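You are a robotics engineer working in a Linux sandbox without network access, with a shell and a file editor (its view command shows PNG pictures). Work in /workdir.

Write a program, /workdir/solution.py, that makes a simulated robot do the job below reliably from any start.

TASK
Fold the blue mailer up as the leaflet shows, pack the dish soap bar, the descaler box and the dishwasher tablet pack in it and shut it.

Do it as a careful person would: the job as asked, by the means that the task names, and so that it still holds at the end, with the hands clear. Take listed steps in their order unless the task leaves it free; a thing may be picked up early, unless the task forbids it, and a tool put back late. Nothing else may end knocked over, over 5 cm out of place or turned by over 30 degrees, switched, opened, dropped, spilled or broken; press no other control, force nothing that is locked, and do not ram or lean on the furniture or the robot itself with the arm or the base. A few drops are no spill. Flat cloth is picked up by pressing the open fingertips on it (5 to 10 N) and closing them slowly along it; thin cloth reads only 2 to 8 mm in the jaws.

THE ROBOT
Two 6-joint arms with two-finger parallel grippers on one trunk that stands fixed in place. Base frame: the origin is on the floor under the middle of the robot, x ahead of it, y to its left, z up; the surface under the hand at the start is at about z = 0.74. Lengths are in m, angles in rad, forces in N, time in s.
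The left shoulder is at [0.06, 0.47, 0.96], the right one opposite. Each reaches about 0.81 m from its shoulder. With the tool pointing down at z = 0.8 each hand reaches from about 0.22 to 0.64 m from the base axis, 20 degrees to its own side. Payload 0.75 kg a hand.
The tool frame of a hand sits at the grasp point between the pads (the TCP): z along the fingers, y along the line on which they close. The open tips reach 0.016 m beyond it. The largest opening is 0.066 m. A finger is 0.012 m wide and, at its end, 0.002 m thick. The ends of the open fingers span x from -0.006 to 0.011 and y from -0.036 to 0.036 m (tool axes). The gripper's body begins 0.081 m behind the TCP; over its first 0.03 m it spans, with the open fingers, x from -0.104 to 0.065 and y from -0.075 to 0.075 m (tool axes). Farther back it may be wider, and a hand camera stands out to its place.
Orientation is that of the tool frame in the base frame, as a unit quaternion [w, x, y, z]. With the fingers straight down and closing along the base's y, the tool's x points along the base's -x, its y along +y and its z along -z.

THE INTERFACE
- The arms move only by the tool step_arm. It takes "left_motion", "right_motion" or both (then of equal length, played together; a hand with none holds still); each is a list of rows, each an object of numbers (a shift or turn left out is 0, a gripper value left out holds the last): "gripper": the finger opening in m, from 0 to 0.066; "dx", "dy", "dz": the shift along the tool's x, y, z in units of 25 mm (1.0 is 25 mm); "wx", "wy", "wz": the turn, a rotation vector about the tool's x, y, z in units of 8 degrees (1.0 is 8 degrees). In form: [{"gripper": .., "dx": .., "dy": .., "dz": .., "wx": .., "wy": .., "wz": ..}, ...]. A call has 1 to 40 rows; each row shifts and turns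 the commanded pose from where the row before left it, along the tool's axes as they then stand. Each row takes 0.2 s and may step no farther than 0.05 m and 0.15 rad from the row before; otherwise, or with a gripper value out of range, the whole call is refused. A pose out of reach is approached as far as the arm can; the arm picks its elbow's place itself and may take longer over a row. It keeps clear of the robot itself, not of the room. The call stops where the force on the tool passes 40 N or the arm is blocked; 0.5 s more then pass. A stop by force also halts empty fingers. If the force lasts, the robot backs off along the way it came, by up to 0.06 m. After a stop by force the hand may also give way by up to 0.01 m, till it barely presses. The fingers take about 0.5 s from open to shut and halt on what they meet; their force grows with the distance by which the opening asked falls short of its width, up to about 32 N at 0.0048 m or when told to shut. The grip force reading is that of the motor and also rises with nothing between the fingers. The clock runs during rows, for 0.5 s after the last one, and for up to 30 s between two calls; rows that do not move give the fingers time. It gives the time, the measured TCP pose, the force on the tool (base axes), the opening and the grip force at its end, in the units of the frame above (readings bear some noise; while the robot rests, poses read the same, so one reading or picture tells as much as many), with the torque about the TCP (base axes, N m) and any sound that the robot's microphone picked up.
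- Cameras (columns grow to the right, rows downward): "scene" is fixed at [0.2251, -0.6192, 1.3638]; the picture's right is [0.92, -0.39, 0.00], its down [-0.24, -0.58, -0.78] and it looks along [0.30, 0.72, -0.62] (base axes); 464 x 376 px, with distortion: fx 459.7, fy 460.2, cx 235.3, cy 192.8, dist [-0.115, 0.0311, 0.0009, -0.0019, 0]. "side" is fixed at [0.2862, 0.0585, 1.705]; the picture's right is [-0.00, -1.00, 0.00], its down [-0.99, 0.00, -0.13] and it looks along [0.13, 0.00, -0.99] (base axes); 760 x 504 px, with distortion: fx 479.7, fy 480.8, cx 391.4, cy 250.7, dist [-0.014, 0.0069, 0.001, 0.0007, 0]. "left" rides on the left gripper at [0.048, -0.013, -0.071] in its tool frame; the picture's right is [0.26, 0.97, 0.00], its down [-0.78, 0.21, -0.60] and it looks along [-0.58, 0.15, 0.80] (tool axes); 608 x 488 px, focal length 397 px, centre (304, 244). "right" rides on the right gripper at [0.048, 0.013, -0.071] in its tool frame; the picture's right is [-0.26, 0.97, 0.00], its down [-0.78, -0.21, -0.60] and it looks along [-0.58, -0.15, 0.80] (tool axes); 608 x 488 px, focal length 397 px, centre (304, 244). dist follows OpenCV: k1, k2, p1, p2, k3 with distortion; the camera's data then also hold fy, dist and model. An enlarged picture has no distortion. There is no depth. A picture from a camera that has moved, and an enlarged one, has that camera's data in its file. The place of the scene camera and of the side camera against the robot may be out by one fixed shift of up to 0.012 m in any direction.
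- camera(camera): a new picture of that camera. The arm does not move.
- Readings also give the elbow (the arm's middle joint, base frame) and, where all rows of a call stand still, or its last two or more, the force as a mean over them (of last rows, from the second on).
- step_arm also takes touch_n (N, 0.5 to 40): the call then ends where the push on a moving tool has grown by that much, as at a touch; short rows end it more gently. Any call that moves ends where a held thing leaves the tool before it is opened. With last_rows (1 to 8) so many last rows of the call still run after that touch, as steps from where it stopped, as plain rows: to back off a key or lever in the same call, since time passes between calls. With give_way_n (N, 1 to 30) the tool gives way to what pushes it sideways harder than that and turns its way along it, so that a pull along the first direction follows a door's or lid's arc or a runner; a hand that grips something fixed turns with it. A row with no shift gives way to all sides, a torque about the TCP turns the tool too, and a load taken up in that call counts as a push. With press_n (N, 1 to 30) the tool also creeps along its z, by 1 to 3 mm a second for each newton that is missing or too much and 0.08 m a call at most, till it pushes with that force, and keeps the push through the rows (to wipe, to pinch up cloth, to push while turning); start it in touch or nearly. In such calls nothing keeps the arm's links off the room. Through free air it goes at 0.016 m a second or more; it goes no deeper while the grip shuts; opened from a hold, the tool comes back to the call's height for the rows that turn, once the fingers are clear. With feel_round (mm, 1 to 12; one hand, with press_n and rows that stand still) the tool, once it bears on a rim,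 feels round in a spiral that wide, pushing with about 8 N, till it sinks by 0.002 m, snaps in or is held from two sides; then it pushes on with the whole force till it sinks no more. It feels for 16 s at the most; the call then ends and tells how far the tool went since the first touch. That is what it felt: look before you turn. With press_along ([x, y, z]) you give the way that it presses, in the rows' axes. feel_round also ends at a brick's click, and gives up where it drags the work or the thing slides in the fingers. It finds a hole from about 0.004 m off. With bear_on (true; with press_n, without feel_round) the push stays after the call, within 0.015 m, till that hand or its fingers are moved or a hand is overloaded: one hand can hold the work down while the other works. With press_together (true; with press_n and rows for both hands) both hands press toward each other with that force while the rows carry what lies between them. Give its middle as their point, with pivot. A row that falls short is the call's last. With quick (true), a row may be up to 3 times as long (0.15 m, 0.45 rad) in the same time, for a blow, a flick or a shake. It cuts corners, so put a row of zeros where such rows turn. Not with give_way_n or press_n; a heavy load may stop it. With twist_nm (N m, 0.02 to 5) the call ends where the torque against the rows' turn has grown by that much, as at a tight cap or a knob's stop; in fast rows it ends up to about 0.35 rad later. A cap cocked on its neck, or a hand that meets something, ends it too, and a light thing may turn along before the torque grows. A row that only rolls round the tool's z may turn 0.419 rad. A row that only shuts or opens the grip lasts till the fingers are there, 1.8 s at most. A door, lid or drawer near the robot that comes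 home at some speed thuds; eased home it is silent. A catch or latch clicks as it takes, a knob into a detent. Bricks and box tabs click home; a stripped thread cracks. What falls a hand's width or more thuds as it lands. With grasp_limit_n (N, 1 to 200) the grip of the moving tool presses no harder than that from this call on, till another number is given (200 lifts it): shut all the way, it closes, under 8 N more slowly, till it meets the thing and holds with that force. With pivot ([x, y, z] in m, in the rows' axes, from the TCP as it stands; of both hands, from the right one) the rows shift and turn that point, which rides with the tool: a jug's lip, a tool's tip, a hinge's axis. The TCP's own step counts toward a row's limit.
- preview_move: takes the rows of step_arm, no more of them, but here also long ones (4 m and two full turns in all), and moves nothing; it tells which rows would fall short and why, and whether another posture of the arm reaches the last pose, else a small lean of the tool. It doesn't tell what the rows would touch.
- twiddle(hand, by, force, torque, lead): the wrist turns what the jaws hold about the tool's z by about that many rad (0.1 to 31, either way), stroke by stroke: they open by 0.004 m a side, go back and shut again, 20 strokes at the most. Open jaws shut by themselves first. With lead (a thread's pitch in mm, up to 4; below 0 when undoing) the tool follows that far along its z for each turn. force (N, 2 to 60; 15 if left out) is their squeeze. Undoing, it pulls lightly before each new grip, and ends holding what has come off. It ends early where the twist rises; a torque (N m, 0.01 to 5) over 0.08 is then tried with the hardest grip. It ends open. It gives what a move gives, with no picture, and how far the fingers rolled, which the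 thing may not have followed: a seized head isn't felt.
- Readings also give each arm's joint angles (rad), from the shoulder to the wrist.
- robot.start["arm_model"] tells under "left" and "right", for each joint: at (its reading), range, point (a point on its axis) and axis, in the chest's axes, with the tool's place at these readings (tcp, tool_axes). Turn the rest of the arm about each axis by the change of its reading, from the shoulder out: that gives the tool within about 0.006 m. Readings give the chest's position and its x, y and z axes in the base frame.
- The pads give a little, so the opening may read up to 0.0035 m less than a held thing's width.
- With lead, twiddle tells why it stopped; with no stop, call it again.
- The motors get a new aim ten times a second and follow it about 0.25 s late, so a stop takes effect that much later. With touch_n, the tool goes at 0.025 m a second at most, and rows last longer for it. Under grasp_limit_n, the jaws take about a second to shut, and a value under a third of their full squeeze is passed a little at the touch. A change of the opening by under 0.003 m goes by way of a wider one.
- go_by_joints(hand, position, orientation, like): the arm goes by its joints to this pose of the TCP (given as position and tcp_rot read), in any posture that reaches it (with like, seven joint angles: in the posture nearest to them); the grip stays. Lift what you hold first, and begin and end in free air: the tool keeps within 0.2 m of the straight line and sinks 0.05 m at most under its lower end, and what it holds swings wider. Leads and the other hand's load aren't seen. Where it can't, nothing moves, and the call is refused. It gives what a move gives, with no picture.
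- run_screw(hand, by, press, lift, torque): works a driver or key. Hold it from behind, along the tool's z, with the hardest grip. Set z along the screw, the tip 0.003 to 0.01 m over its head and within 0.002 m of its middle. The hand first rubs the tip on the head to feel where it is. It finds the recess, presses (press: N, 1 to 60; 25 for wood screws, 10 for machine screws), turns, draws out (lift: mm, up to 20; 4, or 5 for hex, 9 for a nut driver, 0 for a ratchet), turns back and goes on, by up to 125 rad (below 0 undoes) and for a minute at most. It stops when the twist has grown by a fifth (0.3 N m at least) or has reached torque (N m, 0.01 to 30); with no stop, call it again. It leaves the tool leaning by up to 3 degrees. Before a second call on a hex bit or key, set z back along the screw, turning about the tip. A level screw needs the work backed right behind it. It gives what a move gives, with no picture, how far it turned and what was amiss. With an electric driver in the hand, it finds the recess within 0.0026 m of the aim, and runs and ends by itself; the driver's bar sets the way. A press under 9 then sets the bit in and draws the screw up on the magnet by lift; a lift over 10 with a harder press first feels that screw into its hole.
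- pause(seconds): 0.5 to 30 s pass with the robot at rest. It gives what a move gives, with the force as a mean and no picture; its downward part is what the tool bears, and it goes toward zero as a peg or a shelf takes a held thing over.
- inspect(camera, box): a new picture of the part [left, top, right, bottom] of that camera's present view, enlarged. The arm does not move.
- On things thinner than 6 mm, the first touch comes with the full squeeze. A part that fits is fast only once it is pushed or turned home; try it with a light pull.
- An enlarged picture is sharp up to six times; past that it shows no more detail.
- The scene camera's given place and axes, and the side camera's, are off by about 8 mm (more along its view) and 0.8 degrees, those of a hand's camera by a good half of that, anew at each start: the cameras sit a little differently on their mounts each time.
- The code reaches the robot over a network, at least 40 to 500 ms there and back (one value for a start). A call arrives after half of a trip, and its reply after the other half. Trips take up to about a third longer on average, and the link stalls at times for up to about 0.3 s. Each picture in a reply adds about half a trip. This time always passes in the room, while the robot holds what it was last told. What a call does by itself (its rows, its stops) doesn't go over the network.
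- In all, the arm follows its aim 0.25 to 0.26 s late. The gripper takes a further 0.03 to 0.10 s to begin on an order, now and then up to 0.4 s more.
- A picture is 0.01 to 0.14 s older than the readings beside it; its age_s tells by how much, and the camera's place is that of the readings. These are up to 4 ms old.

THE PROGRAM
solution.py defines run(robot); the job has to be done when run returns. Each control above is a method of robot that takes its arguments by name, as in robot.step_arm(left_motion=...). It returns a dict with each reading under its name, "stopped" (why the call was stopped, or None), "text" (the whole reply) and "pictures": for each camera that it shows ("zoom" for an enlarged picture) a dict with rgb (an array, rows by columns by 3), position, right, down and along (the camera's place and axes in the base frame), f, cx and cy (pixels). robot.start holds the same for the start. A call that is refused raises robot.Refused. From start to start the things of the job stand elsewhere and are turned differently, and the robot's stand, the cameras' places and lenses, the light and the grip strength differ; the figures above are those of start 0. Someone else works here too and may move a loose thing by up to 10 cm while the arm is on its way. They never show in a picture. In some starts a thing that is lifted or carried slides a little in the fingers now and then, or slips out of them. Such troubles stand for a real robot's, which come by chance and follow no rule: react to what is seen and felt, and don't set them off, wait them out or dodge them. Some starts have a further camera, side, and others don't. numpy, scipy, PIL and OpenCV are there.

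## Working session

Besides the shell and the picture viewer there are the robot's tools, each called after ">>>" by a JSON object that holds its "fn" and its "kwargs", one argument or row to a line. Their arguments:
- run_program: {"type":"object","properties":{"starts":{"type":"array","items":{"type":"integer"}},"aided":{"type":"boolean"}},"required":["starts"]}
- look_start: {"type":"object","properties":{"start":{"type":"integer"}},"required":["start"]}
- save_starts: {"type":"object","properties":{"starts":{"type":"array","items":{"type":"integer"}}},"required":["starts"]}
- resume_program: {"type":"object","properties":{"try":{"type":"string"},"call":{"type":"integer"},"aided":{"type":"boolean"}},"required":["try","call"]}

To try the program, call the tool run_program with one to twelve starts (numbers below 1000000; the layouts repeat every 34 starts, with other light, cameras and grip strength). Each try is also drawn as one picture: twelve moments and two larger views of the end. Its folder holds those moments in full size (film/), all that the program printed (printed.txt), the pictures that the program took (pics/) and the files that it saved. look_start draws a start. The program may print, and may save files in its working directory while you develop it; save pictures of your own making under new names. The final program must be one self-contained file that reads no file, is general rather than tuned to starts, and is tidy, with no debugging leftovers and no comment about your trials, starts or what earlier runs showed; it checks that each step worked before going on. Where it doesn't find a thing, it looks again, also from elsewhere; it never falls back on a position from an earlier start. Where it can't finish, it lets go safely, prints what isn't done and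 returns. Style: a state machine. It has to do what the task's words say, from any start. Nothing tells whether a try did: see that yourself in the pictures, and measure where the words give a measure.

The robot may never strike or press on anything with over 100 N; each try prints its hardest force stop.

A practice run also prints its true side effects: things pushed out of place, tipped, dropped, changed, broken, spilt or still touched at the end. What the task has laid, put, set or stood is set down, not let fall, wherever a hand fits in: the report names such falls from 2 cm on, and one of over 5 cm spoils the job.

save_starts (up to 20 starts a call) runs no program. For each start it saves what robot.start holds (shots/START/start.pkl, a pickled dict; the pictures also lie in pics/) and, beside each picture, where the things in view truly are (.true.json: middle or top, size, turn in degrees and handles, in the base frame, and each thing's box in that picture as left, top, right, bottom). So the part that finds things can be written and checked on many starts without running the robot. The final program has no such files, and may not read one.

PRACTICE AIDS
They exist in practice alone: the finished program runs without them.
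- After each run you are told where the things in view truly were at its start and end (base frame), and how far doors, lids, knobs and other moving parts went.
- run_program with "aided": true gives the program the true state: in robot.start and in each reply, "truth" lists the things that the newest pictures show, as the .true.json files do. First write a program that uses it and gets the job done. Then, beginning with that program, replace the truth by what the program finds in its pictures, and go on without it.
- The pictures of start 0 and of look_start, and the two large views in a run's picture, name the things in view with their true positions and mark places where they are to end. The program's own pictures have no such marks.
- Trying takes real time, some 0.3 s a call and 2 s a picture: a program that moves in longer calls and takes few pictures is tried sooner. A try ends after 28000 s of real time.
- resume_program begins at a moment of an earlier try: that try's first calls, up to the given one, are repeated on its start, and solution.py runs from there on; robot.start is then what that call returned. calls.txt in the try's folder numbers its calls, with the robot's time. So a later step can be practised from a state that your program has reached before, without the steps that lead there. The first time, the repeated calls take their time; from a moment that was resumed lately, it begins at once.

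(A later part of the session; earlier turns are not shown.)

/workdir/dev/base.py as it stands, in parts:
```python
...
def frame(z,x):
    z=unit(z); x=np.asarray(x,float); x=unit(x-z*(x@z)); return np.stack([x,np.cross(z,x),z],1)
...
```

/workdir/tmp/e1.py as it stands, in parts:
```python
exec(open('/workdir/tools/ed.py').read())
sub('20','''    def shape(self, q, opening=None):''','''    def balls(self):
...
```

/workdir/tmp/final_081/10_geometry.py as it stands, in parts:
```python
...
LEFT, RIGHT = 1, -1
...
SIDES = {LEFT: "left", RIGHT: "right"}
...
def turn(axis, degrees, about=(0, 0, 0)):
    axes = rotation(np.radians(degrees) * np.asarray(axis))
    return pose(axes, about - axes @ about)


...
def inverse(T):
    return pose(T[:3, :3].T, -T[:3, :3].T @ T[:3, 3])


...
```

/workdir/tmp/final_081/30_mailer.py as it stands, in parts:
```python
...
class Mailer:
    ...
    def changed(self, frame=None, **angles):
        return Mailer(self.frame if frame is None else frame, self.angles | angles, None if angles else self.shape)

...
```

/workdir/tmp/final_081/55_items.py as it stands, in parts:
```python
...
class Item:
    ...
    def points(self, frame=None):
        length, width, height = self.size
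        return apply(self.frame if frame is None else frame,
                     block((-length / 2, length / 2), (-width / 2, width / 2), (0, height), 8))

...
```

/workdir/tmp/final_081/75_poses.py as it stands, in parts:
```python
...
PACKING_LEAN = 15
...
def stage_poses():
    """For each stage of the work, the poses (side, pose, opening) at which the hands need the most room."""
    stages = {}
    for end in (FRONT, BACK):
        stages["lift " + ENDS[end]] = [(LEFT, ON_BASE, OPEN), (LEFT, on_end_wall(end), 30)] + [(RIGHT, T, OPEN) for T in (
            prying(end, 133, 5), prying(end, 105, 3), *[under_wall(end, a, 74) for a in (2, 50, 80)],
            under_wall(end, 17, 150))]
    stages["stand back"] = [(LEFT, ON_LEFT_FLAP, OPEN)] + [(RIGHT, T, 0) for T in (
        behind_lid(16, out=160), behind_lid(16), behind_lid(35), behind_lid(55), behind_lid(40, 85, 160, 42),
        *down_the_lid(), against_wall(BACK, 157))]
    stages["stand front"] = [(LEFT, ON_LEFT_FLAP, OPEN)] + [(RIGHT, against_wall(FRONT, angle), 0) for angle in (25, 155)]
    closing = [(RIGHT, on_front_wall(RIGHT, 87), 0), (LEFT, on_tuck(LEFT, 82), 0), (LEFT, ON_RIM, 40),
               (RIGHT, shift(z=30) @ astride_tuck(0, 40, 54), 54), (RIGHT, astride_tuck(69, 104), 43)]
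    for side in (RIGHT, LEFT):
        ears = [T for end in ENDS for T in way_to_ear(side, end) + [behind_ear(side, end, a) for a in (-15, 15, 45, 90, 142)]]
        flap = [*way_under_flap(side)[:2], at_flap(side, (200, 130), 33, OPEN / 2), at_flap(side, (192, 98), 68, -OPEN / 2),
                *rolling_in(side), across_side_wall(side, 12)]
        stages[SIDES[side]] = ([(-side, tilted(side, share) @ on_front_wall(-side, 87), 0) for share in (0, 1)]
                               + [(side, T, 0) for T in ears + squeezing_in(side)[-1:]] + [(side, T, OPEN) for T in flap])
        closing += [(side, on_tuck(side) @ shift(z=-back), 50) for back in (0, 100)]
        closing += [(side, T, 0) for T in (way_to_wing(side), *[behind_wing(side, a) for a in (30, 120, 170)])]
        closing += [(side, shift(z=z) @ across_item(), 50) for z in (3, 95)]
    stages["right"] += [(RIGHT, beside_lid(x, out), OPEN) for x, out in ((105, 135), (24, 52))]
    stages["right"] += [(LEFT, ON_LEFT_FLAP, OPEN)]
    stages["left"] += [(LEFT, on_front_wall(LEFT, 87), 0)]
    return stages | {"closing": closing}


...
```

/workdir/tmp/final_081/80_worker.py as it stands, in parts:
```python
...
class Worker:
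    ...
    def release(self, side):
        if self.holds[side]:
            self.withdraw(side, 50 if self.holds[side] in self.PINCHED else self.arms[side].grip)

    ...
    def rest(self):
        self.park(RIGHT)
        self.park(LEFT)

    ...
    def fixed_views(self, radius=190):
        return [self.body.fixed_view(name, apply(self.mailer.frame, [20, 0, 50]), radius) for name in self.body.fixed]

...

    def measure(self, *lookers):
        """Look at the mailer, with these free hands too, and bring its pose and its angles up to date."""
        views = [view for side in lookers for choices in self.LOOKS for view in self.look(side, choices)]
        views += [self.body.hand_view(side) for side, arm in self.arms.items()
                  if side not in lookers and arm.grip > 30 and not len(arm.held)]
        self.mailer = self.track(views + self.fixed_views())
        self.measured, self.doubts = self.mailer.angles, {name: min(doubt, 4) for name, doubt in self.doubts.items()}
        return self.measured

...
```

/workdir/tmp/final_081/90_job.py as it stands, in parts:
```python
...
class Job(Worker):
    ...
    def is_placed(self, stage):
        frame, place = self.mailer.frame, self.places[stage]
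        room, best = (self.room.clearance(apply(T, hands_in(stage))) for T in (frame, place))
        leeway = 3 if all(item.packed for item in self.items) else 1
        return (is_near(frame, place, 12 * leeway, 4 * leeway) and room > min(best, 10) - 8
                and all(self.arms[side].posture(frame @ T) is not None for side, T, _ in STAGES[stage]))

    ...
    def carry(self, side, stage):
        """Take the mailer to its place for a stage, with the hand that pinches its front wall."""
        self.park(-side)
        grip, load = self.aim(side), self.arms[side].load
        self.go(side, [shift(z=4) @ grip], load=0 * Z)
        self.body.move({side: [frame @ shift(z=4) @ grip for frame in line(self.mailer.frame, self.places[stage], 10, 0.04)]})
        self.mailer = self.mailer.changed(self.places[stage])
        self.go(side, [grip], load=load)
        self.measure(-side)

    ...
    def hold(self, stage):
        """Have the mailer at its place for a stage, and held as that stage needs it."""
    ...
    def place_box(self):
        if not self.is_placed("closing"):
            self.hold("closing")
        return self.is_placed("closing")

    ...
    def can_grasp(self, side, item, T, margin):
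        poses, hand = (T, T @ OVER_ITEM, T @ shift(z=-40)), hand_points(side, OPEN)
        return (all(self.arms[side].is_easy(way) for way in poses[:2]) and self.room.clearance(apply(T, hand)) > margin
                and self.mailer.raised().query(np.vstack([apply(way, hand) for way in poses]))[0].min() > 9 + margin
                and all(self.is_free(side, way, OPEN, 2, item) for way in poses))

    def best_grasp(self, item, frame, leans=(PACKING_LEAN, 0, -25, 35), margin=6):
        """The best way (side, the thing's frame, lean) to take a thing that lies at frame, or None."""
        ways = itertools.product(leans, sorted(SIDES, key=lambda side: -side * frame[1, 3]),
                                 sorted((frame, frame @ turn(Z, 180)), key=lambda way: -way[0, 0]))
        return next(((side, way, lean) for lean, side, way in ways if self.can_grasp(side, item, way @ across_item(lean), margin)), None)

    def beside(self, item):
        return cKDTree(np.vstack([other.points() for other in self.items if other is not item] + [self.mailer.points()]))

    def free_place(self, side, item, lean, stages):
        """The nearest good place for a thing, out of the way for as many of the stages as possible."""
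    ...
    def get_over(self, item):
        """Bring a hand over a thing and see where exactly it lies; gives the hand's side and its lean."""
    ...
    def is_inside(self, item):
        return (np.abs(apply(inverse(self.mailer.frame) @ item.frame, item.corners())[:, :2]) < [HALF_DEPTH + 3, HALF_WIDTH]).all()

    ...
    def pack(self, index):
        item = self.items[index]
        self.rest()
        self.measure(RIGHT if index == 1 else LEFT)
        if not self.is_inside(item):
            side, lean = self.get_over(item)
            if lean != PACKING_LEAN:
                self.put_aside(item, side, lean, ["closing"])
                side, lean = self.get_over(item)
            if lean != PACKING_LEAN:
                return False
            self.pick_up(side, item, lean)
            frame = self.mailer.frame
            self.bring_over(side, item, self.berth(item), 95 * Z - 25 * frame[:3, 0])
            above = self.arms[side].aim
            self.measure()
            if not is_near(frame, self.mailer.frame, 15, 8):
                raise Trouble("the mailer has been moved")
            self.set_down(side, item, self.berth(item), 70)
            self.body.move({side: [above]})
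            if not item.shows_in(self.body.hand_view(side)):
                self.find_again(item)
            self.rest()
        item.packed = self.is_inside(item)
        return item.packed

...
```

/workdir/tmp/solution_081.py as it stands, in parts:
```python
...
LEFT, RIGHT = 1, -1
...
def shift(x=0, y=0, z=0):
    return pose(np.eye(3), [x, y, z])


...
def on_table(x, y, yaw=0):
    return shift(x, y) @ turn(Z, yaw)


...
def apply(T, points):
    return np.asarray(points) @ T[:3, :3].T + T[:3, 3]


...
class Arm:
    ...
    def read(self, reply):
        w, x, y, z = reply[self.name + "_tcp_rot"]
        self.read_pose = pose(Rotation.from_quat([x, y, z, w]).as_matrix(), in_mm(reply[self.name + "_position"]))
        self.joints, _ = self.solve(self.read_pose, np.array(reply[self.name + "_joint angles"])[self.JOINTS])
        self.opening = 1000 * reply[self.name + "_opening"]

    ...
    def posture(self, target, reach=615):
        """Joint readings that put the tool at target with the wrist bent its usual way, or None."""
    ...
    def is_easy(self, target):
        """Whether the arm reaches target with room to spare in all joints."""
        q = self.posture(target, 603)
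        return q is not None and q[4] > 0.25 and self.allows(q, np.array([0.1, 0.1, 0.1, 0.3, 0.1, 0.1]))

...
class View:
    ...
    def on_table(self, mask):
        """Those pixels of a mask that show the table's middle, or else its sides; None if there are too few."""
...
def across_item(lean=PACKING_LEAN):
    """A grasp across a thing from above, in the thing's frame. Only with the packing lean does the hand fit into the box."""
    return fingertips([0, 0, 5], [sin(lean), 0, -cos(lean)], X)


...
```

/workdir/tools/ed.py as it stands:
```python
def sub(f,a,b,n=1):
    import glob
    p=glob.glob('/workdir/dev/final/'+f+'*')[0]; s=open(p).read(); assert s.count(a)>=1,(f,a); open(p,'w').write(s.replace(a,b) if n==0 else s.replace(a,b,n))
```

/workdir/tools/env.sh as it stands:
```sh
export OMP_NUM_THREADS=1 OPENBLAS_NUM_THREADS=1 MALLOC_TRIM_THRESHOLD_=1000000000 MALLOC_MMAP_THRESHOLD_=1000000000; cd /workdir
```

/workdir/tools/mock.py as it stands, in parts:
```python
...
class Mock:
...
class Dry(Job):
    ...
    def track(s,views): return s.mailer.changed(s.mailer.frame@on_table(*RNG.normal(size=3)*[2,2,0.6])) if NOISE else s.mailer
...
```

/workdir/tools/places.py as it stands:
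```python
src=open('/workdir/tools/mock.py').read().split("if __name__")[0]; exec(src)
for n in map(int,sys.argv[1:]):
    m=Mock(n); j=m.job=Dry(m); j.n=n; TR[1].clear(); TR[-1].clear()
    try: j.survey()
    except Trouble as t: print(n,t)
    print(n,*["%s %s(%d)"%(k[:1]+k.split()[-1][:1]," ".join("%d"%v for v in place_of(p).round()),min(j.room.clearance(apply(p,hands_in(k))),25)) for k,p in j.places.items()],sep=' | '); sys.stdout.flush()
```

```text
truly, parts that move: blue mailer right wall top turns from 90 (shut) to 0 (open) degrees: -0 at the start, -0 to 97.6 on the way, 82.1 at the end; blue mailer right inner wall turns from 90 (shut) to 0 (open) degrees: -0 at the start, -0 to 112.5 on the way, 97.2 at the end; blue mailer right outer wall turns from 90 (shut) to 0 (open) degrees: -0 at the start, -0.1 to 90.4 on the way, 89.6 at the end; blue mailer right back ear turns from 90 (shut) to 0 (open) degrees: 0 at the start, -43.4 to 141.2 on the way, 89.4 at the end; blue mailer right front ear turns from 90 (shut) to 0 (open) degrees: -0 at the start, -51 to 140.7 on the way, 89.3 at the end; blue mailer right lid wing turns from 90 (shut) to 0 (open) degrees: 0 at the start, 0 to 172 on the way, 98.6 at the end; blue mailer left inner wall turns from 90 (shut) to 0 (open) degrees: -0 at the start, -0 to 111.9 on the way, 84.4 at the end; blue mailer back wall turns from 90 (shut) to 0 (open) degrees: -0 at the start, -0 to 153.5 on the way, 91.2 at the end

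start 234: the program ran to its end; ended at 1187 s after 808 calls; force stops 0; side effects: none; picture: runs/081_start234/film.png
truly, at the start (base frame, m): blue mailer middle [0.36, -0.086, 0.741], turned -73.0 degrees; dish soap bar middle [0.319, 0.23, 0.749], turned -156.0 degrees; blue mailer inside top [0.364, -0.085, 0.743], turned -73.0 degrees; descaler box middle [0.474, 0.22, 0.748], turned 94.0 degrees; dishwasher tablet pack middle [0.537, -0.254, 0.748], turned 70.0 degrees; vent tube middle [0.422, 0.325, 0.8], turned -90.0 degrees; vent tube middle [0.492, 0.325, 0.8], turned -90.0 degrees; vent tube middle [0.562, 0.325, 0.8], turned -90.0 degrees; blue mailer front wall middle [0.286, -0.108, 0.741], turned to 0.0 degrees (shut 90.0, open 0.0); blue mailer right front ear middle [0.316, -0.203, 0.741], turned to -0.0 degrees (shut 90.0, open 0.0); blue mailer left inner wall middle [0.307, 0.09, 0.741], turned to -0.0 degrees (shut 90.0, open 0.0); blue mailer right outer wall middle [0.393, -0.196, 0.741], turned to -0.0 degrees (shut 90.0, open 0.0); blue mailer left lid wing middle [0.478, 0.048, 0.741], turned to 0.0 degrees (shut 90.0, open 0.0); blue mailer left back ear middle [0.403, 0.031, 0.741], turned to 0.0 degrees (shut 90.0, open 0.0); blue mailer left wall top middle [0.317, 0.057, 0.741], turned to -0.0 degrees (shut 90.0, open 0.0); bottle teat middle [0.402, 0.415, 0.758], turned -90.0 degrees
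truly, at the end (base frame, m): blue mailer middle [0.369, -0.052, 0.741], turned -91.0 degrees; dish soap bar middle [0.372, -0.05, 0.769], turned 0.0 degrees; blue mailer inside top [0.373, -0.052, 0.743], turned -91.0 degrees; descaler box middle [0.373, -0.019, 0.751], turned 0.0 degrees; dishwasher tablet pack middle [0.37, -0.075, 0.751], turned -1.0 degrees; vent tube middle [0.422, 0.325, 0.8], turned -90.0 degrees; vent tube middle [0.492, 0.325, 0.8], turned -90.0 degrees; vent tube middle [0.562, 0.325, 0.8], turned -90.0 degrees; bottle teat middle [0.402, 0.415, 0.758], turned -90.0 degrees; blue mailer right wall top middle [0.368, -0.132, 0.805], turned to 81.7 degrees (shut 90.0, open 0.0); bottle teat middle [0.487, 0.415, 0.758], turned -90.0 degrees; blue mailer right outer wall middle [0.368, -0.135, 0.773], turned to 89.6 degrees (shut 90.0, open 0.0); blue mailer right inner wall middle [0.368, -0.128, 0.775], turned to 97.5 degrees (shut 90.0, open 0.0); blue mailer right front ear middle [0.34, -0.132, 0.773], turned to 89.3 degrees (shut 90.0, open 0.0); blue mailer right back ear middle [0.394, -0.132, 0.771], turned to 89.4 degrees (shut 90.0, open 0.0); blue mailer right lid wing middle [0.371, -0.12, 0.78], turned to 98.7 degrees (shut 90.0, open 0.0)
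truly, parts that move: blue mailer front wall turns from 90 (shut) to 0 (open) degrees: 0 at the start, 0 to 154.2 on the way, 85.1 at the end; blue mailer right front ear turns from 90 (shut) to 0 (open) degrees: -0 at the start, -46.3 to 146 on the way, 89.3 at the end; blue mailer left inner wall turns from 90 (shut) to 0 (open) degrees: -0 at the start, -0 to 109.9 on the way, 97.6 at the end; blue mailer right outer wall turns from 90 (shut) to 0 (open) degrees: -0 at the start, -0.1 to 90.4 on the way, 89.6 at the end; blue mailer left lid wing turns from 90 (shut) to 0 (open) degrees: 0 at the start, -1.4 to 172 on the way, 98.8 at the end; blue mailer left back ear turns from 90 (shut) to 0 (open) degrees: 0 at the start, -43.6 to 148.5 on the way, 89.4 at the end; blue mailer left wall top turns from 90 (shut) to 0 (open) degrees: -0 at the start, -0 to 97.5 on the way, 81.6 at the end; blue mailer left outer wall turns from 90 (shut) to 0 (open) degrees: -0 at the start, -0.2 to 90.4 on the way, 89.6 at the end

start 235: the program ran to its end; ended at 1090 s after 764 calls; force stops 0; side effects: none; picture: runs/081_start235/film.png
truly, at the start (base frame, m): blue mailer middle [0.397, 0.031, 0.741], turned -99.0 degrees; dish soap bar middle [0.529, 0.196, 0.749], turned -142.0 degrees; blue mailer inside top [0.401, 0.031, 0.743], turned -99.0 degrees; descaler box middle [0.36, 0.314, 0.748], turned -47.0 degrees; dishwasher tablet pack middle [0.516, -0.305, 0.748], turned -73.0 degrees; blue mailer left wall top middle [0.421, 0.179, 0.741], turned to -0.0 degrees (shut 90.0, open 0.0); blue mailer left outer wall middle [0.416, 0.145, 0.741], turned to -0.0 degrees (shut 90.0, open 0.0); blue mailer left front ear middle [0.339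, 0.142, 0.741], turned to -0.0 degrees (shut 90.0, open 0.0); blue mailer left inner wall middle [0.427, 0.213, 0.741], turned to -0.0 degrees (shut 90.0, open 0.0); blue mailer left back ear middle [0.487, 0.118, 0.741], turned to 0.0 degrees (shut 90.0, open 0.0); vent tube middle [0.472, 0.375, 0.8], turned -90.0 degrees; blue mailer front wall middle [0.321, 0.044, 0.741], turned to 0.0 degrees (shut 90.0, open 0.0); blue mailer right wall top middle [0.373, -0.117, 0.741], turned to -0.0 degrees (shut 90.0, open 0.0); blue mailer back wall middle [0.473, 0.019, 0.741], turned to -0.0 degrees (shut 90.0, open 0.0); blue mailer right inner wall middle [0.368, -0.15, 0.741], turned to -0.0 degrees (shut 90.0, open 0.0); blue mailer right outer wall middle [0.379, -0.082, 0.741], turned to -0.0 degrees (shut 90.0, open 0.0)
truly, at the end (base frame, m): blue mailer middle [0.371, -0.025, 0.741], turned -86.0 degrees; dish soap bar middle [0.373, -0.022, 0.769], turned -176.0 degrees; blue mailer inside top [0.375, -0.025, 0.743], turned -86.0 degrees; descaler box middle [0.375, 0.006, 0.751], turned 4.0 degrees; dishwasher tablet pack middle [0.379, -0.049, 0.751], turned 4.0 degrees; vent tube middle [0.472, 0.375, 0.8], turned -90.0 degrees; vent tube middle [0.542, 0.375, 0.8], turned -90.0 degrees; blue mailer right wall top middle [0.376, -0.105, 0.805], turned to 84.2 degrees (shut 90.0, open 0.0); bottle teat middle [0.452, 0.465, 0.758], turned -90.0 degrees; vent tube middle [0.612, 0.375, 0.8], turned -90.0 degrees; blue mailer right outer wall middle [0.376, -0.108, 0.773], turned to 89.6 degrees (shut 90.0, open 0.0); blue mailer right front ear middle [0.348, -0.107, 0.773], turned to 89.3 degrees (shut 90.0, open 0.0); blue mailer right inner wall middle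 [0.376, -0.101, 0.775], turned to 95.1 degrees (shut 90.0, open 0.0); blue mailer right lid wing middle [0.378, -0.093, 0.78], turned to 98.6 degrees (shut 90.0, open 0.0); blue mailer right back ear middle [0.401, -0.103, 0.771], turned to 89.4 degrees (shut 90.0, open 0.0); bottle teat middle [0.537, 0.465, 0.758], turned -90.0 degrees
truly, parts that move: blue mailer left wall top turns from 90 (shut) to 0 (open) degrees: -0 at the start, -0 to 99.2 on the way, 85.1 at the end; blue mailer left outer wall turns from 90 (shut) to 0 (open) degrees: -0 at the start, -0.2 to 90.3 on the way, 89.6 at the end; blue mailer left front ear turns from 90 (shut) to 0 (open) degrees: -0 at the start, -50.3 to 140 on the way, 89.3 at the end; blue mailer left inner wall turns from 90 (shut) to 0 (open) degrees: -0 at the start, -0 to 99.2 on the way, 94.2 at the end; blue mailer left back ear turns from 90 (shut) to 0 (open) degrees: 0 at the start, -50.6 to 146.4 on the way, 89.4 at the end; blue mailer front wall turns from 90 (shut) to 0 (open) degrees: 0 at the start, -0.2 to 155.6 on the way, 85.4 at the end; blue mailer right wall top turns from 90 (shut) to 0 (open) degrees: -0 at the start, -0 to 99.1 on the way, 84.2 at the end; blue mailer back wall turns from 90 (shut) to 0 (open) degrees: -0 at the start, -0 to 155.7 on the way, 91.2 at the end

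start 236: the program ran to its end; ended at 1207 s after 774 calls; force stops 0; side effects: none; picture: runs/081_start236/film.png
truly, at the start (base frame, m): blue mailer middle [0.349, -0.01, 0.741], turned -120.0 degrees; dish soap bar middle [0.318, 0.257, 0.749], turned -157.0 degrees; blue mailer inside top [0.353, -0.012, 0.743], turned -120.0 degrees; descaler box middle [0.432, 0.266, 0.748], turned 9.0 degrees; dishwasher tablet pack middle [0.415, -0.294, 0.748], turned -25.0 degrees; vent tube middle [0.372, 0.375, 0.8], turned -90.0 degrees; vent tube middle [0.442, 0.375, 0.8], turned -90.0 degrees; blue mailer right outer wall middle [0.292, -0.109, 0.741], turned to -0.0 degrees (shut 90.0, open 0.0); blue mailer right back ear middle [0.365, -0.134, 0.741], turned to 0.0 degrees (shut 90.0, open 0.0); blue mailer right wall top middle [0.274, -0.139, 0.741], turned to -0.0 degrees (shut 90.0, open 0.0); blue mailer left inner wall middle [0.441, 0.15, 0.741], turned to -0.0 degrees (shut 90.0, open 0.0); blue mailer left front ear middle [0.334, 0.114, 0.741], turned to -0.0 degrees (shut 90.0, open 0.0); blue mailer left wall top middle [0.424, 0.12, 0.741], turned to -0.0 degrees (shut 90.0, open 0.0); blue mailer right inner wall middle [0.257, -0.169, 0.741], turned to -0.0 degrees (shut 90.0, open 0.0); blue mailer back wall middle [0.416, -0.048, 0.741], turned to -0.0 degrees (shut 90.0, open 0.0); blue mailer right front ear middle [0.234, -0.058, 0.741], turned to -0.0 degrees (shut 90.0, open 0.0)
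truly, at the end (base frame, m): blue mailer middle [0.363, -0.043, 0.741], turned -87.0 degrees; dish soap bar middle [0.362, -0.043, 0.769], turned -179.0 degrees; blue mailer inside top [0.367, -0.043, 0.743], turned -87.0 degrees; descaler box middle [0.368, -0.005, 0.751], turned -3.0 degrees; dishwasher tablet pack middle [0.365, -0.068, 0.751], turned 3.0 degrees; vent tube middle [0.372, 0.375, 0.8], turned -90.0 degrees; vent tube middle [0.442, 0.375, 0.8], turned -90.0 degrees; vent tube middle [0.512, 0.375, 0.8], turned -90.0 degrees; blue mailer right wall top middle [0.366, -0.123, 0.805], turned to 83.8 degrees (shut 90.0, open 0.0); bottle teat middle [0.352, 0.465, 0.758], turned -90.0 degrees; bottle teat middle [0.437, 0.465, 0.758], turned -90.0 degrees; blue mailer right outer wall middle [0.367, -0.127, 0.773], turned to 89.6 degrees (shut 90.0, open 0.0); blue mailer right inner wall middle [0.366, -0.12, 0.775], turned to 95.5 degrees (shut 90.0, open 0.0); blue mailer right lid wing middle [0.368, -0.112, 0.78], turned to 98.9 degrees (shut 90.0, open 0.0); bottle teat middle [0.522, 0.465, 0.758], turned -90.0 degrees; blue mailer lid middle [0.363, -0.043, 0.802], turned to 91.7 degrees (shut 90.0, open 0.0)
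truly, parts that move: blue mailer right outer wall turns from 90 (shut) to 0 (open) degrees: -0 at the start, -0.1 to 90.4 on the way, 89.6 at the end; blue mailer right back ear turns from 90 (shut) to 0 (open) degrees: 0 at the start, -47 to 141.8 on the way, 89.4 at the end; blue mailer right wall top turns from 90 (shut) to 0 (open) degrees: -0 at the start, -0 to 99.2 on the way, 83.8 at the end; blue mailer left inner wall turns from 90 (shut) to 0 (open) degrees: -0 at the start, -0.1 to 109.8 on the way, 84.4 at the end; blue mailer left front ear turns from 90 (shut) to 0 (open) degrees: -0 at the start, -54.9 to 137 on the way, 89.4 at the end; blue mailer left wall top turns from 90 (shut) to 0 (open) degrees: -0 at the start, -0 to 99.1 on the way, 95 at the end; blue mailer right inner wall turns from 90 (shut) to 0 (open) degrees: -0 at the start, -0 to 109.1 on the way, 95.5 at the end; blue mailer back wall turns from 90 (shut) to 0 (open) degrees: -0 at the start, -0 to 154.6 on the way, 91.2 at the end
pack the soap bar: the dish soap bar has been moved

start 237: the program ran to its end; ended at 1068 s after 714 calls; force stops 0; side effects: none; picture: runs/081_start237/film.png
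truly, at the start (base frame, m): blue mailer middle [0.398, -0.027, 0.741], turned -56.0 degrees; dish soap bar middle [0.347, 0.296, 0.749], turned 6.0 degrees; blue mailer inside top [0.401, -0.024, 0.743], turned -56.0 degrees; descaler box middle [0.535, 0.235, 0.748], turned 34.0 degrees; dishwasher tablet pack middle [0.66, -0.244, 0.748], turned -156.0 degrees; vent tube middle [0.422, 0.375, 0.8], turned -90.0 degrees; vent tube middle [0.492, 0.375, 0.8], turned -90.0 degrees; blue mailer left inner wall middle [0.296, 0.127, 0.741], turned to -0.0 degrees (shut 90.0, open 0.0); blue mailer left wall top middle [0.315, 0.098, 0.741], turned to -0.0 degrees (shut 90.0, open 0.0); blue mailer left back ear middle [0.406, 0.098, 0.741], turned to 0.0 degrees (shut 90.0, open 0.0); blue mailer left lid wing middle [0.472, 0.136, 0.741], turned to 0.0 degrees (shut 90.0, open 0.0); blue mailer left outer wall middle [0.334, 0.069, 0.741], turned to -0.0 degrees (shut 90.0, open 0.0); blue mailer front wall middle [0.334, -0.069, 0.741], turned to 0.0 degrees (shut 90.0, open 0.0); vent tube middle [0.562, 0.375, 0.8], turned -90.0 degrees; blue mailer left front ear middle [0.28, 0.015, 0.741], turned to -0.0 degrees (shut 90.0, open 0.0); blue mailer right front ear middle [0.39, -0.151, 0.741], turned to -0.0 degrees (shut 90.0, open 0.0)
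truly, at the end (base frame, m): blue mailer middle [0.365, -0.027, 0.741], turned -91.0 degrees; dish soap bar middle [0.365, -0.028, 0.769], turned -2.0 degrees; blue mailer inside top [0.369, -0.027, 0.743], turned -91.0 degrees; descaler box middle [0.37, 0.009, 0.751], turned -7.0 degrees; dishwasher tablet pack middle [0.365, -0.048, 0.751], turned 179.0 degrees; vent tube middle [0.422, 0.375, 0.8], turned -90.0 degrees; vent tube middle [0.492, 0.375, 0.8], turned -90.0 degrees; vent tube middle [0.562, 0.375, 0.8], turned -90.0 degrees; bottle teat middle [0.402, 0.465, 0.758], turned -90.0 degrees; blue mailer right wall top middle [0.363, -0.107, 0.805], turned to 81.3 degrees (shut 90.0, open 0.0); bottle teat middle [0.487, 0.465, 0.758], turned -90.0 degrees; blue mailer right outer wall middle [0.362, -0.11, 0.773], turned to 89.6 degrees (shut 90.0, open 0.0); blue mailer right back ear middle [0.388, -0.108, 0.771], turned to 89.4 degrees (shut 90.0, open 0.0); blue mailer right inner wall middle [0.363, -0.103, 0.775], turned to 98.0 degrees (shut 90.0, open 0.0); blue mailer right front ear middle [0.334, -0.106, 0.773], turned to 89.3 degrees (shut 90.0, open 0.0); blue mailer right lid wing middle [0.365, -0.095, 0.78], turned to 98.7 degrees (shut 90.0, open 0.0)
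truly, parts that move: blue mailer left inner wall turns from 90 (shut) to 0 (open) degrees: -0 at the start, -0 to 110.2 on the way, 98.3 at the end; blue mailer left wall top turns from 90 (shut) to 0 (open) degrees: -0 at the start, -0 to 97.7 on the way, 81 at the end; blue mailer left back ear turns from 90 (shut) to 0 (open) degrees: 0 at the start, -43.6 to 150.2 on the way, 89.4 at the end; blue mailer left lid wing turns from 90 (shut) to 0 (open) degrees: 0 at the start, -0.9 to 172 on the way, 98.9 at the end; blue mailer left outer wall turns from 90 (shut) to 0 (open) degrees: -0 at the start, -0.2 to 90.4 on the way, 89.6 at the end; blue mailer front wall turns from 90 (shut) to 0 (open) degrees: 0 at the start, 0 to 154.8 on the way, 85.4 at the end; blue mailer left front ear turns from 90 (shut) to 0 (open) degrees: -0 at the start, -48.4 to 140.3 on the way, 89.3 at the end; blue mailer right front ear turns from 90 (shut) to 0 (open) degrees: -0 at the start, -48.4 to 141.6 on the way, 89.3 at the end
```

>>> {"fn": "save_starts", "kwargs": {
  "starts": [232]
}}

```text
shots/232: start.pkl, pics/000_scene.true.json, pics/000_right.true.json, pics/000_left.true.json, pics/000_side.true.json
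```

```bash
cd /workdir; . tools/env.sh; grep -n "berth" dev/final/55_items.py | cut -c1-200; grep -n -A6 "def things_to_pack" dev/final/55_items.py; cat > tmp/q.py <<'E'
src=open('/workdir/tools/mock.py').read().split("if __name__")[0]; exec(src)
np.set_printoptions(precision=2)
n=232
m=Mock(n); j=m.job=Dry(m); j.n=n; a=j.arms[LEFT]
for pl in ((335,-70,0),(335,-80,0),(344,-84,3),(350,-95,3)):
  F=on_table(*pl); print(pl)
  for o in ((0,0,3),(0,0,95),(-21,0,115),(4,0,90),(4,-24,72),(-21,-24,97)):
    T=F@shift(*o)@across_item(); print('  ',o,round(np.linalg.norm(apply(T,-200*Z)-a.points[1])),a.posture(T,700),a.is_easy(T))
E
python3 tmp/q.py
```

```text
6:    def __init__(self, name, size, colour, berth):
7:        self.name, self.size, self.colour, self.berth = name, np.array(size, float), colour, berth
90:def things_to_pack():
91-    return [Item("descaler box", (68, 40, 17), "red", (2, 24)),
92-            Item("dishwasher tablet pack", (74, 42, 17), "white", (2, -23)),
93-            Item("dish soap bar", (72, 46, 18), "yellow", (2, 0))]
94-
95-
(335, -70, 0)
   (0, 0, 3) 581 [ 1.19  1.1   0.77 -0.26  1.19 -1.86] True
   (0, 0, 95) 588 [ 1.19  0.98  0.68 -0.25  1.38 -1.92] True
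   (-21, 0, 115) 584 [ 1.22  0.92  0.74 -0.25  1.4  -1.88] True
   (4, 0, 90) 589 [ 1.18  1.    0.67 -0.25  1.37 -1.92] True
   (4, -24, 72) 609 None False
   (-21, -24, 97) 603 [ 1.24  1.13  0.38 -0.25  1.54 -1.91] False
(335, -80, 0)
   (0, 0, 3) 591 [ 1.2   1.16  0.64 -0.26  1.25 -1.87] False
   (0, 0, 95) 597 [ 1.2   1.06  0.54 -0.25  1.45 -1.93] True
   (-21, 0, 115) 593 [ 1.23  0.99  0.61 -0.25  1.46 -1.89] True
   (4, 0, 90) 598 [ 1.19  1.08  0.52 -0.25  1.45 -1.93] True
   (4, -24, 72) 618 None False
   (-21, -24, 97) 613 None False
(344, -84, 3)
   (0, 0, 3) 601 None False
   (0, 0, 95) 607 None False
   (-21, 0, 115) 604 [ 1.22  1.11  0.36 -0.25  1.59 -1.88] False
   (4, 0, 90) 608 None False
   (4, -24, 72) 628 None False
   (-21, -24, 97) 624 None False
(350, -95, 3)
   (0, 0, 3) 613 None False
   (0, 0, 95) 619 None False
   (-21, 0, 115) 616 None False
   (4, 0, 90) 620 None False
   (4, -24, 72) 640 None False
   (-21, -24, 97) 636 None False
```

```bash
cd /workdir; . tools/env.sh; python3 tools/places.py $(seq 0 2 33) > tmp/pl0.txt 2>&1 & python3 tools/places.py $(seq 1 2 33) > tmp/pl1.txt 2>&1; wait; cat tmp/pl0.txt tmp/pl1.txt | sort -n > tmp/pl_old.txt
python3 - <<'E'
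exec(open('/workdir/tools/ed.py').read())
sub('75',"closing += [(side, shift(z=z) @ across_item(), 50) for z in (3, 95)]","closing += [(side, shift(x, -2 * side, z) @ across_item(), 50) for x, z in ((4, 20), (4, 90), (-21, 115))]")
sub('90',"leeway = 3 if all(item.packed for item in self.items) else 1","leeway = 3 if any(item.packed for item in self.items) else 1")
sub('90','''        """The best way (side, the thing's frame, lean) to take a thing that lies at frame, or None."""
        ways = itertools.product(leans, sorted(SIDES, key=lambda side: -side * frame[1, 3]),
                                 sorted((frame, frame @ turn(Z, 180)), key=lambda way: -way[0, 0]))
        return next(((side, way, lean) for lean, side, way in ways if self.can_grasp(side, item, way @ across_item(lean), margin)), None)
''','''        """The best way (side, the thing's frame, lean) to take a thing that lies at frame, or None."""
        over_berth = self.places["closing"] @ shift(*item.berth, 70) @ across_item()
        for lean, side in itertools.product(leans, sorted(SIDES, key=lambda side: -side * frame[1, 3])):
            for way in sorted((frame, frame @ turn(Z, 180)), key=lambda way: -way[0, 0]):
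                if (self.can_grasp(side, item, way @ across_item(lean), margin)
                        and (lean != PACKING_LEAN or self.arms[side].is_easy(over_berth))):
                    return side, way, lean
        return None
''')
sub('90','''        if not self.is_inside(item):
            side, lean = self.get_over(item)
''','''        if not self.is_inside(item):
            if not self.is_placed("closing"):
                self.hold("closing")
                self.rest()
                self.measure(LEFT)
            side, lean = self.get_over(item)
''')
E
python3 tools/places.py $(seq 0 2 33) > tmp/pl0.txt 2>&1 & python3 tools/places.py $(seq 1 2 33) > tmp/pl1.txt 2>&1; wait; cat tmp/pl0.txt tmp/pl1.txt | sort -n > tmp/pl_new.txt; diff tmp/pl_old.txt tmp/pl_new.txt | cut -c1-60 | head -30
```

```text
8c8
< 7 | ll 415 -100 10(18) | cc 335 -80 -10(15) | sb 395 -70 0
---
> 7 | ll 415 -100 10(18) | cc 325 -70 0(15) | sb 395 -70 0(2
29c29
< 28 | ll 375 -100 0(22) | cc 335 -70 0(15) | sb 375 -100 0(
---
> 28 | ll 375 -100 0(22) | cc 345 -70 0(15) | sb 375 -100 0(
```

```bash
cd /workdir; . tools/env.sh; python3 - <<'E'
exec(open('/workdir/tools/ed.py').read())
sub('75',"for x, z in ((4, 20), (4, 90), (-21, 115))]","for x, z in ((2, 3), (2, 90), (-23, 115))]")
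sub('75',"shift(x, -2 * side, z) @ across_item()","shift(x, 0, z) @ across_item()")
sub('80','''    def measure(self, *lookers):''','''    def follow(self, mailer):
        """Note how the mailer stands now; what is packed has moved with it."""
        for item in self.items:
            if item.packed:
                item.frame = mailer.frame @ inverse(self.mailer.frame) @ item.frame
        self.mailer = mailer

    def measure(self, *lookers):''')
sub('80',"        self.mailer = self.track(views + self.fixed_views())\n","        self.follow(self.track(views + self.fixed_views()))\n")
sub('90',"        self.mailer = self.mailer.changed(self.places[stage])\n","        self.follow(self.mailer.changed(self.places[stage]))\n")
sub('90','''            self.hold("closing")
        return self.is_placed("closing")
''','''            self.hold("closing")
            self.release(RIGHT)
            self.measure(LEFT)
        return self.is_placed("closing")
''')
sub('90','''            if not self.is_placed("closing"):
                self.hold("closing")
                self.rest()
                self.measure(LEFT)
''','''            self.place_box()
''')
sub('90','''            if not self.is_placed("closing"):
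                self.hold("closing")
                self.release(RIGHT)
''','''            self.place_box()
''')
E
grep -n -A7 "def place_box" dev/final/90_job.py; grep -n -B4 -A3 "self.place_box()" dev/final/90_job.py
(python3 tools/places.py 3 7 28 232; N=2 python3 tools/mock.py 28 232 12 ) > tmp/pl0.txt 2>&1 & (N=1 python3 tools/mock.py 14 7 3 8) > tmp/pl1.txt 2>&1; wait; cat tmp/pl0.txt tmp/pl1.txt | grep -v park | cut -c1-200
```

```text
448:    def place_box(self):
449-        if not self.is_placed("closing"):
450-            self.hold("closing")
451-            self.release(RIGHT)
452-            self.measure(LEFT)
453-        return self.is_placed("closing")
454-
455-    # ------------------------------------------------------------ the things to pack
651-        item = self.items[index]
652-        self.rest()
653-        self.measure(RIGHT if index == 1 else LEFT)
654-        if not self.is_inside(item):
655:            self.place_box()
656-            side, lean = self.get_over(item)
657-            if lean != PACKING_LEAN:
658-                self.put_aside(item, side, lean, ["closing"])
--
680-        """Pinch the tuck flap, with the box at its place and the lid upright; gives the flap's angle."""
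681-        if not self.is_holding(side, "tuck flap"):
682-            self.release(-side)
683-            self.measure(side)
684:            self.place_box()
685-            angles = self.mailer.angles
686-            T = on_tuck(side, angles["tuck"], max(angles["back"] + 0.6 * angles["lid"] + 2, 84))
687-            self.pinch(side, "tuck flap", T, shift(*-100 * T[:3, 2]), 0)
3 | ll 365 -120 0(12) | cc 335 -70 0(12) | sb 365 -120 0(25) | lf 365 -80 0(25) | lb 345 -40 0(25) | sf 365 -120 0(25) | rr 425 -50 -10(25)
7 | ll 415 -100 10(18) | cc 335 -80 -10(15) | sb 395 -70 0(25) | lf 395 -70 0(25) | lb 365 -20 0(25) | sf 395 -70 0(25) | rr 415 -30 -10(23)
28 | ll 375 -100 0(22) | cc 335 -70 0(15) | sb 375 -100 0(25) | lf 375 -60 0(25) | lb 365 -20 0(25) | sf 375 -100 0(25) | rr 415 -60 -10(25)
232 | ll 375 -100 0(22) | cc 335 -70 0(15) | sb 375 -100 0(25) | lf 375 -60 0(25) | lb 365 -20 0(25) | sf 375 -100 0(25) | rr 415 -30 -10(19)
start 28 [ 416. -161.   -2.] front 240 right -490 rack 245.0
    [ 375 -100    0] [335 -70   0] [ 375 -100    0] [375 -60   0] [365 -20   0] [ 375 -100    0] [415 -60 -10] cal 28 calls 438 pics 293 t 1295 cpu 18
start 232 [ 416. -161.   -2.] front 240 right -490 rack 245.0
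    [ 375 -100    0] [335 -70   0] [ 375 -100    0] [375 -60   0] [365 -20   0] [ 375 -100    0] [415 -30 -10] cal 27 calls 430 pics 293 t 1261 cpu 19
start 12 [270. -37.  -1.] front 190 right -440 rack 300.0
    [375 -70   0] [375 -50   0] [335 -40   0] [355 -20   0] [355 -20   0] [375 -70   0] [375  10   0] cal 27 calls 439 pics 299 t 1275 cpu 19
     pack the descaler box get_over plate 4
     pack the descaler box pick_up plate 2
start 14 [394. -69. -10.] front 180 right -405 rack 325.0
    [355 -90   0] [365 -60   0] [355 -90   0] [355 -90   0] [345 -40   0] [355 -90   0] [415 -60 -10] cal 30 calls 431 pics 299 t 1256 cpu 17
     fold the left ears in fold_ears plate 2
     fold the left ears in fold_ears leaflet -8
     raise the left wall raise_side leaflet -8
     lock the left wall lock_side leaflet 8
     fold the left wing fold_wing leaflet -8
     fold the left wing look leaflet -8
start 7 [ 298. -124.   -1.] front 200 right -495 rack 255.0
    [ 415 -100   10] [335 -80 -10] [395 -70   0] [395 -70   0] [365 -20   0] [395 -70   0] [415 -30 -10] cal 26 calls 436 pics 293 t 1274 cpu 17
     raise the left wall raise_side rack 2
start 3 [ 325. -175.   12.] front 195 right -495 rack 245.0
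    [ 365 -120    0] [335 -70   0] [ 365 -120    0] [365 -80   0] [345 -40   0] [ 365 -120    0] [425 -50 -10] cal 26 calls 447 pics 294 t 1307 cpu 28
     fold the left wing fold_wing rack 8
start 8 [353. -85.  -5.] front 240 right -445 rack 260.0
    [375 -80   0] [375 -50   0] [365 -70 -20] [385 -40 -10] [355 -10 -10] [365 -70 -20] [365  20   0] cal 27 calls 420 pics 285 t 1242 cpu 18
     fold the right ears in fold_ears leaflet 6
```

```bash
cd /workdir && ls && ls dev dev/final tmp | head -80 && cmp solution.py tmp/solution_081.py && echo same && diff -ru tmp/final_081 dev/final
```

```text
dev
pics
runs
shots
solution.py
start0
tmp
tools
dev:
aid.py
arm.py
base.py
e1.py
e10.py
e11.py
e12.py
e13.py
e14.py
e15.py
e16.py
e17.py
e18.py
e19.py
e2.py
e20.py
e21.py
e22.py
e23.py
e24.py
e25.py
e26.py
e27.py
e28.py
e29.py
e3.py
e30.py
e31.py
e32.py
e4.py
e5.py
e6.py
e7.py
e8.py
e9.py
final
harness.py
kin.py
model.py
none.py
probe.py
second.py
shape.py
t.py
t2.py
x.py

dev/final:
10_geometry.py
20_arm.py
30_mailer.py
40_view.py
50_calibration.py
52_tracking.py
55_items.py
60_room.py
70_body.py
75_poses.py
80_worker.py
90_job.py

tmp:
a.png
a1.py
a10.py
a2.py
a3.py
a4.py
a5.py
a6.py
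a7.py
a8.py
a9.py
all.py
an8.py
au0.txt
au1.txt
b.png
b.txt
same
diff -ru tmp/final_081/75_poses.py dev/final/75_poses.py
--- tmp/final_081/75_poses.py	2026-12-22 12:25:31.958545611 +0000
+++ dev/final/75_poses.py	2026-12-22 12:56:38.748331470 +0000
@@ -212,7 +212,7 @@
                                + [(side, T, 0) for T in ears + squeezing_in(side)[-1:]] + [(side, T, OPEN) for T in flap])
         closing += [(side, on_tuck(side) @ shift(z=-back), 50) for back in (0, 100)]
         closing += [(side, T, 0) for T in (way_to_wing(side), *[behind_wing(side, a) for a in (30, 120, 170)])]
-        closing += [(side, shift(z=z) @ across_item(), 50) for z in (3, 95)]
+        closing += [(side, shift(x, 0, z) @ across_item(), 50) for x, z in ((2, 3), (2, 90), (-23, 115))]
     stages["right"] += [(RIGHT, beside_lid(x, out), OPEN) for x, out in ((105, 135), (24, 52))]
     stages["right"] += [(LEFT, ON_LEFT_FLAP, OPEN)]
     stages["left"] += [(LEFT, on_front_wall(LEFT, 87), 0)]
diff -ru tmp/final_081/80_worker.py dev/final/80_worker.py
--- tmp/final_081/80_worker.py	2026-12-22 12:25:31.958557871 +0000
+++ dev/final/80_worker.py	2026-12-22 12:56:38.748662930 +0000
@@ -191,12 +191,19 @@
         self.mailer = self.mailer.changed(**angles)
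         self.doubts |= dict.fromkeys(angles, doubt)
 
+    def follow(self, mailer):
+        """Note how the mailer stands now; what is packed has moved with it."""
+        for item in self.items:
+            if item.packed:
+                item.frame = mailer.frame @ inverse(self.mailer.frame) @ item.frame
+        self.mailer = mailer
+
     def measure(self, *lookers):
         """Look at the mailer, with these free hands too, and bring its pose and its angles up to date."""
         views = [view for side in lookers for choices in self.LOOKS for view in self.look(side, choices)]
         views += [self.body.hand_view(side) for side, arm in self.arms.items()
                   if side not in lookers and arm.grip > 30 and not len(arm.held)]
-        self.mailer = self.track(views + self.fixed_views())
+        self.follow(self.track(views + self.fixed_views()))
         self.measured, self.doubts = self.mailer.angles, {name: min(doubt, 4) for name, doubt in self.doubts.items()}
         return self.measured
 
diff -ru tmp/final_081/90_job.py dev/final/90_job.py
--- tmp/final_081/90_job.py	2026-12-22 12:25:31.958446520 +0000
+++ dev/final/90_job.py	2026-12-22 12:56:38.749177851 +0000
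@@ -172,7 +172,7 @@
     def is_placed(self, stage):
         frame, place = self.mailer.frame, self.places[stage]
         room, best = (self.room.clearance(apply(T, hands_in(stage))) for T in (frame, place))
-        leeway = 3 if all(item.packed for item in self.items) else 1
+        leeway = 3 if any(item.packed for item in self.items) else 1
         return (is_near(frame, place, 12 * leeway, 4 * leeway) and room > min(best, 10) - 8
                 and all(self.arms[side].posture(frame @ T) is not None for side, T, _ in STAGES[stage]))
 
@@ -225,7 +225,7 @@
         grip, load = self.aim(side), self.arms[side].load
         self.go(side, [shift(z=4) @ grip], load=0 * Z)
         self.body.move({side: [frame @ shift(z=4) @ grip for frame in line(self.mailer.frame, self.places[stage], 10, 0.04)]})
-        self.mailer = self.mailer.changed(self.places[stage])
+        self.follow(self.mailer.changed(self.places[stage]))
         self.go(side, [grip], load=load)
         self.measure(-side)
 
@@ -448,6 +448,8 @@
     def place_box(self):
         if not self.is_placed("closing"):
             self.hold("closing")
+            self.release(RIGHT)
+            self.measure(LEFT)
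         return self.is_placed("closing")
 
     # ------------------------------------------------------------ the things to pack
@@ -460,9 +462,13 @@
 
     def best_grasp(self, item, frame, leans=(PACKING_LEAN, 0, -25, 35), margin=6):
         """The best way (side, the thing's frame, lean) to take a thing that lies at frame, or None."""
-        ways = itertools.product(leans, sorted(SIDES, key=lambda side: -side * frame[1, 3]),
-                                 sorted((frame, frame @ turn(Z, 180)), key=lambda way: -way[0, 0]))
-        return next(((side, way, lean) for lean, side, way in ways if self.can_grasp(side, item, way @ across_item(lean), margin)), None)
+        over_berth = self.places["closing"] @ shift(*item.berth, 70) @ across_item()
+        for lean, side in itertools.product(leans, sorted(SIDES, key=lambda side: -side * frame[1, 3])):
+            for way in sorted((frame, frame @ turn(Z, 180)), key=lambda way: -way[0, 0]):
+                if (self.can_grasp(side, item, way @ across_item(lean), margin)
+                        and (lean != PACKING_LEAN or self.arms[side].is_easy(over_berth))):
+                    return side, way, lean
+        return None
 
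     def beside(self, item):
         return cKDTree(np.vstack([other.points() for other in self.items if other is not item] + [self.mailer.points()]))
@@ -646,6 +652,7 @@
         self.rest()
         self.measure(RIGHT if index == 1 else LEFT)
         if not self.is_inside(item):
+            self.place_box()
             side, lean = self.get_over(item)
             if lean != PACKING_LEAN:
                 self.put_aside(item, side, lean, ["closing"])
@@ -674,9 +681,7 @@
         if not self.is_holding(side, "tuck flap"):
             self.release(-side)
             self.measure(side)
-            if not self.is_placed("closing"):
-                self.hold("closing")
-                self.release(RIGHT)
+            self.place_box()
             angles = self.mailer.angles
             T = on_tuck(side, angles["tuck"], max(angles["back"] + 0.6 * angles["lid"] + 2, 84))
             self.pinch(side, "tuck flap", T, shift(*-100 * T[:3, 2]), 0)
```

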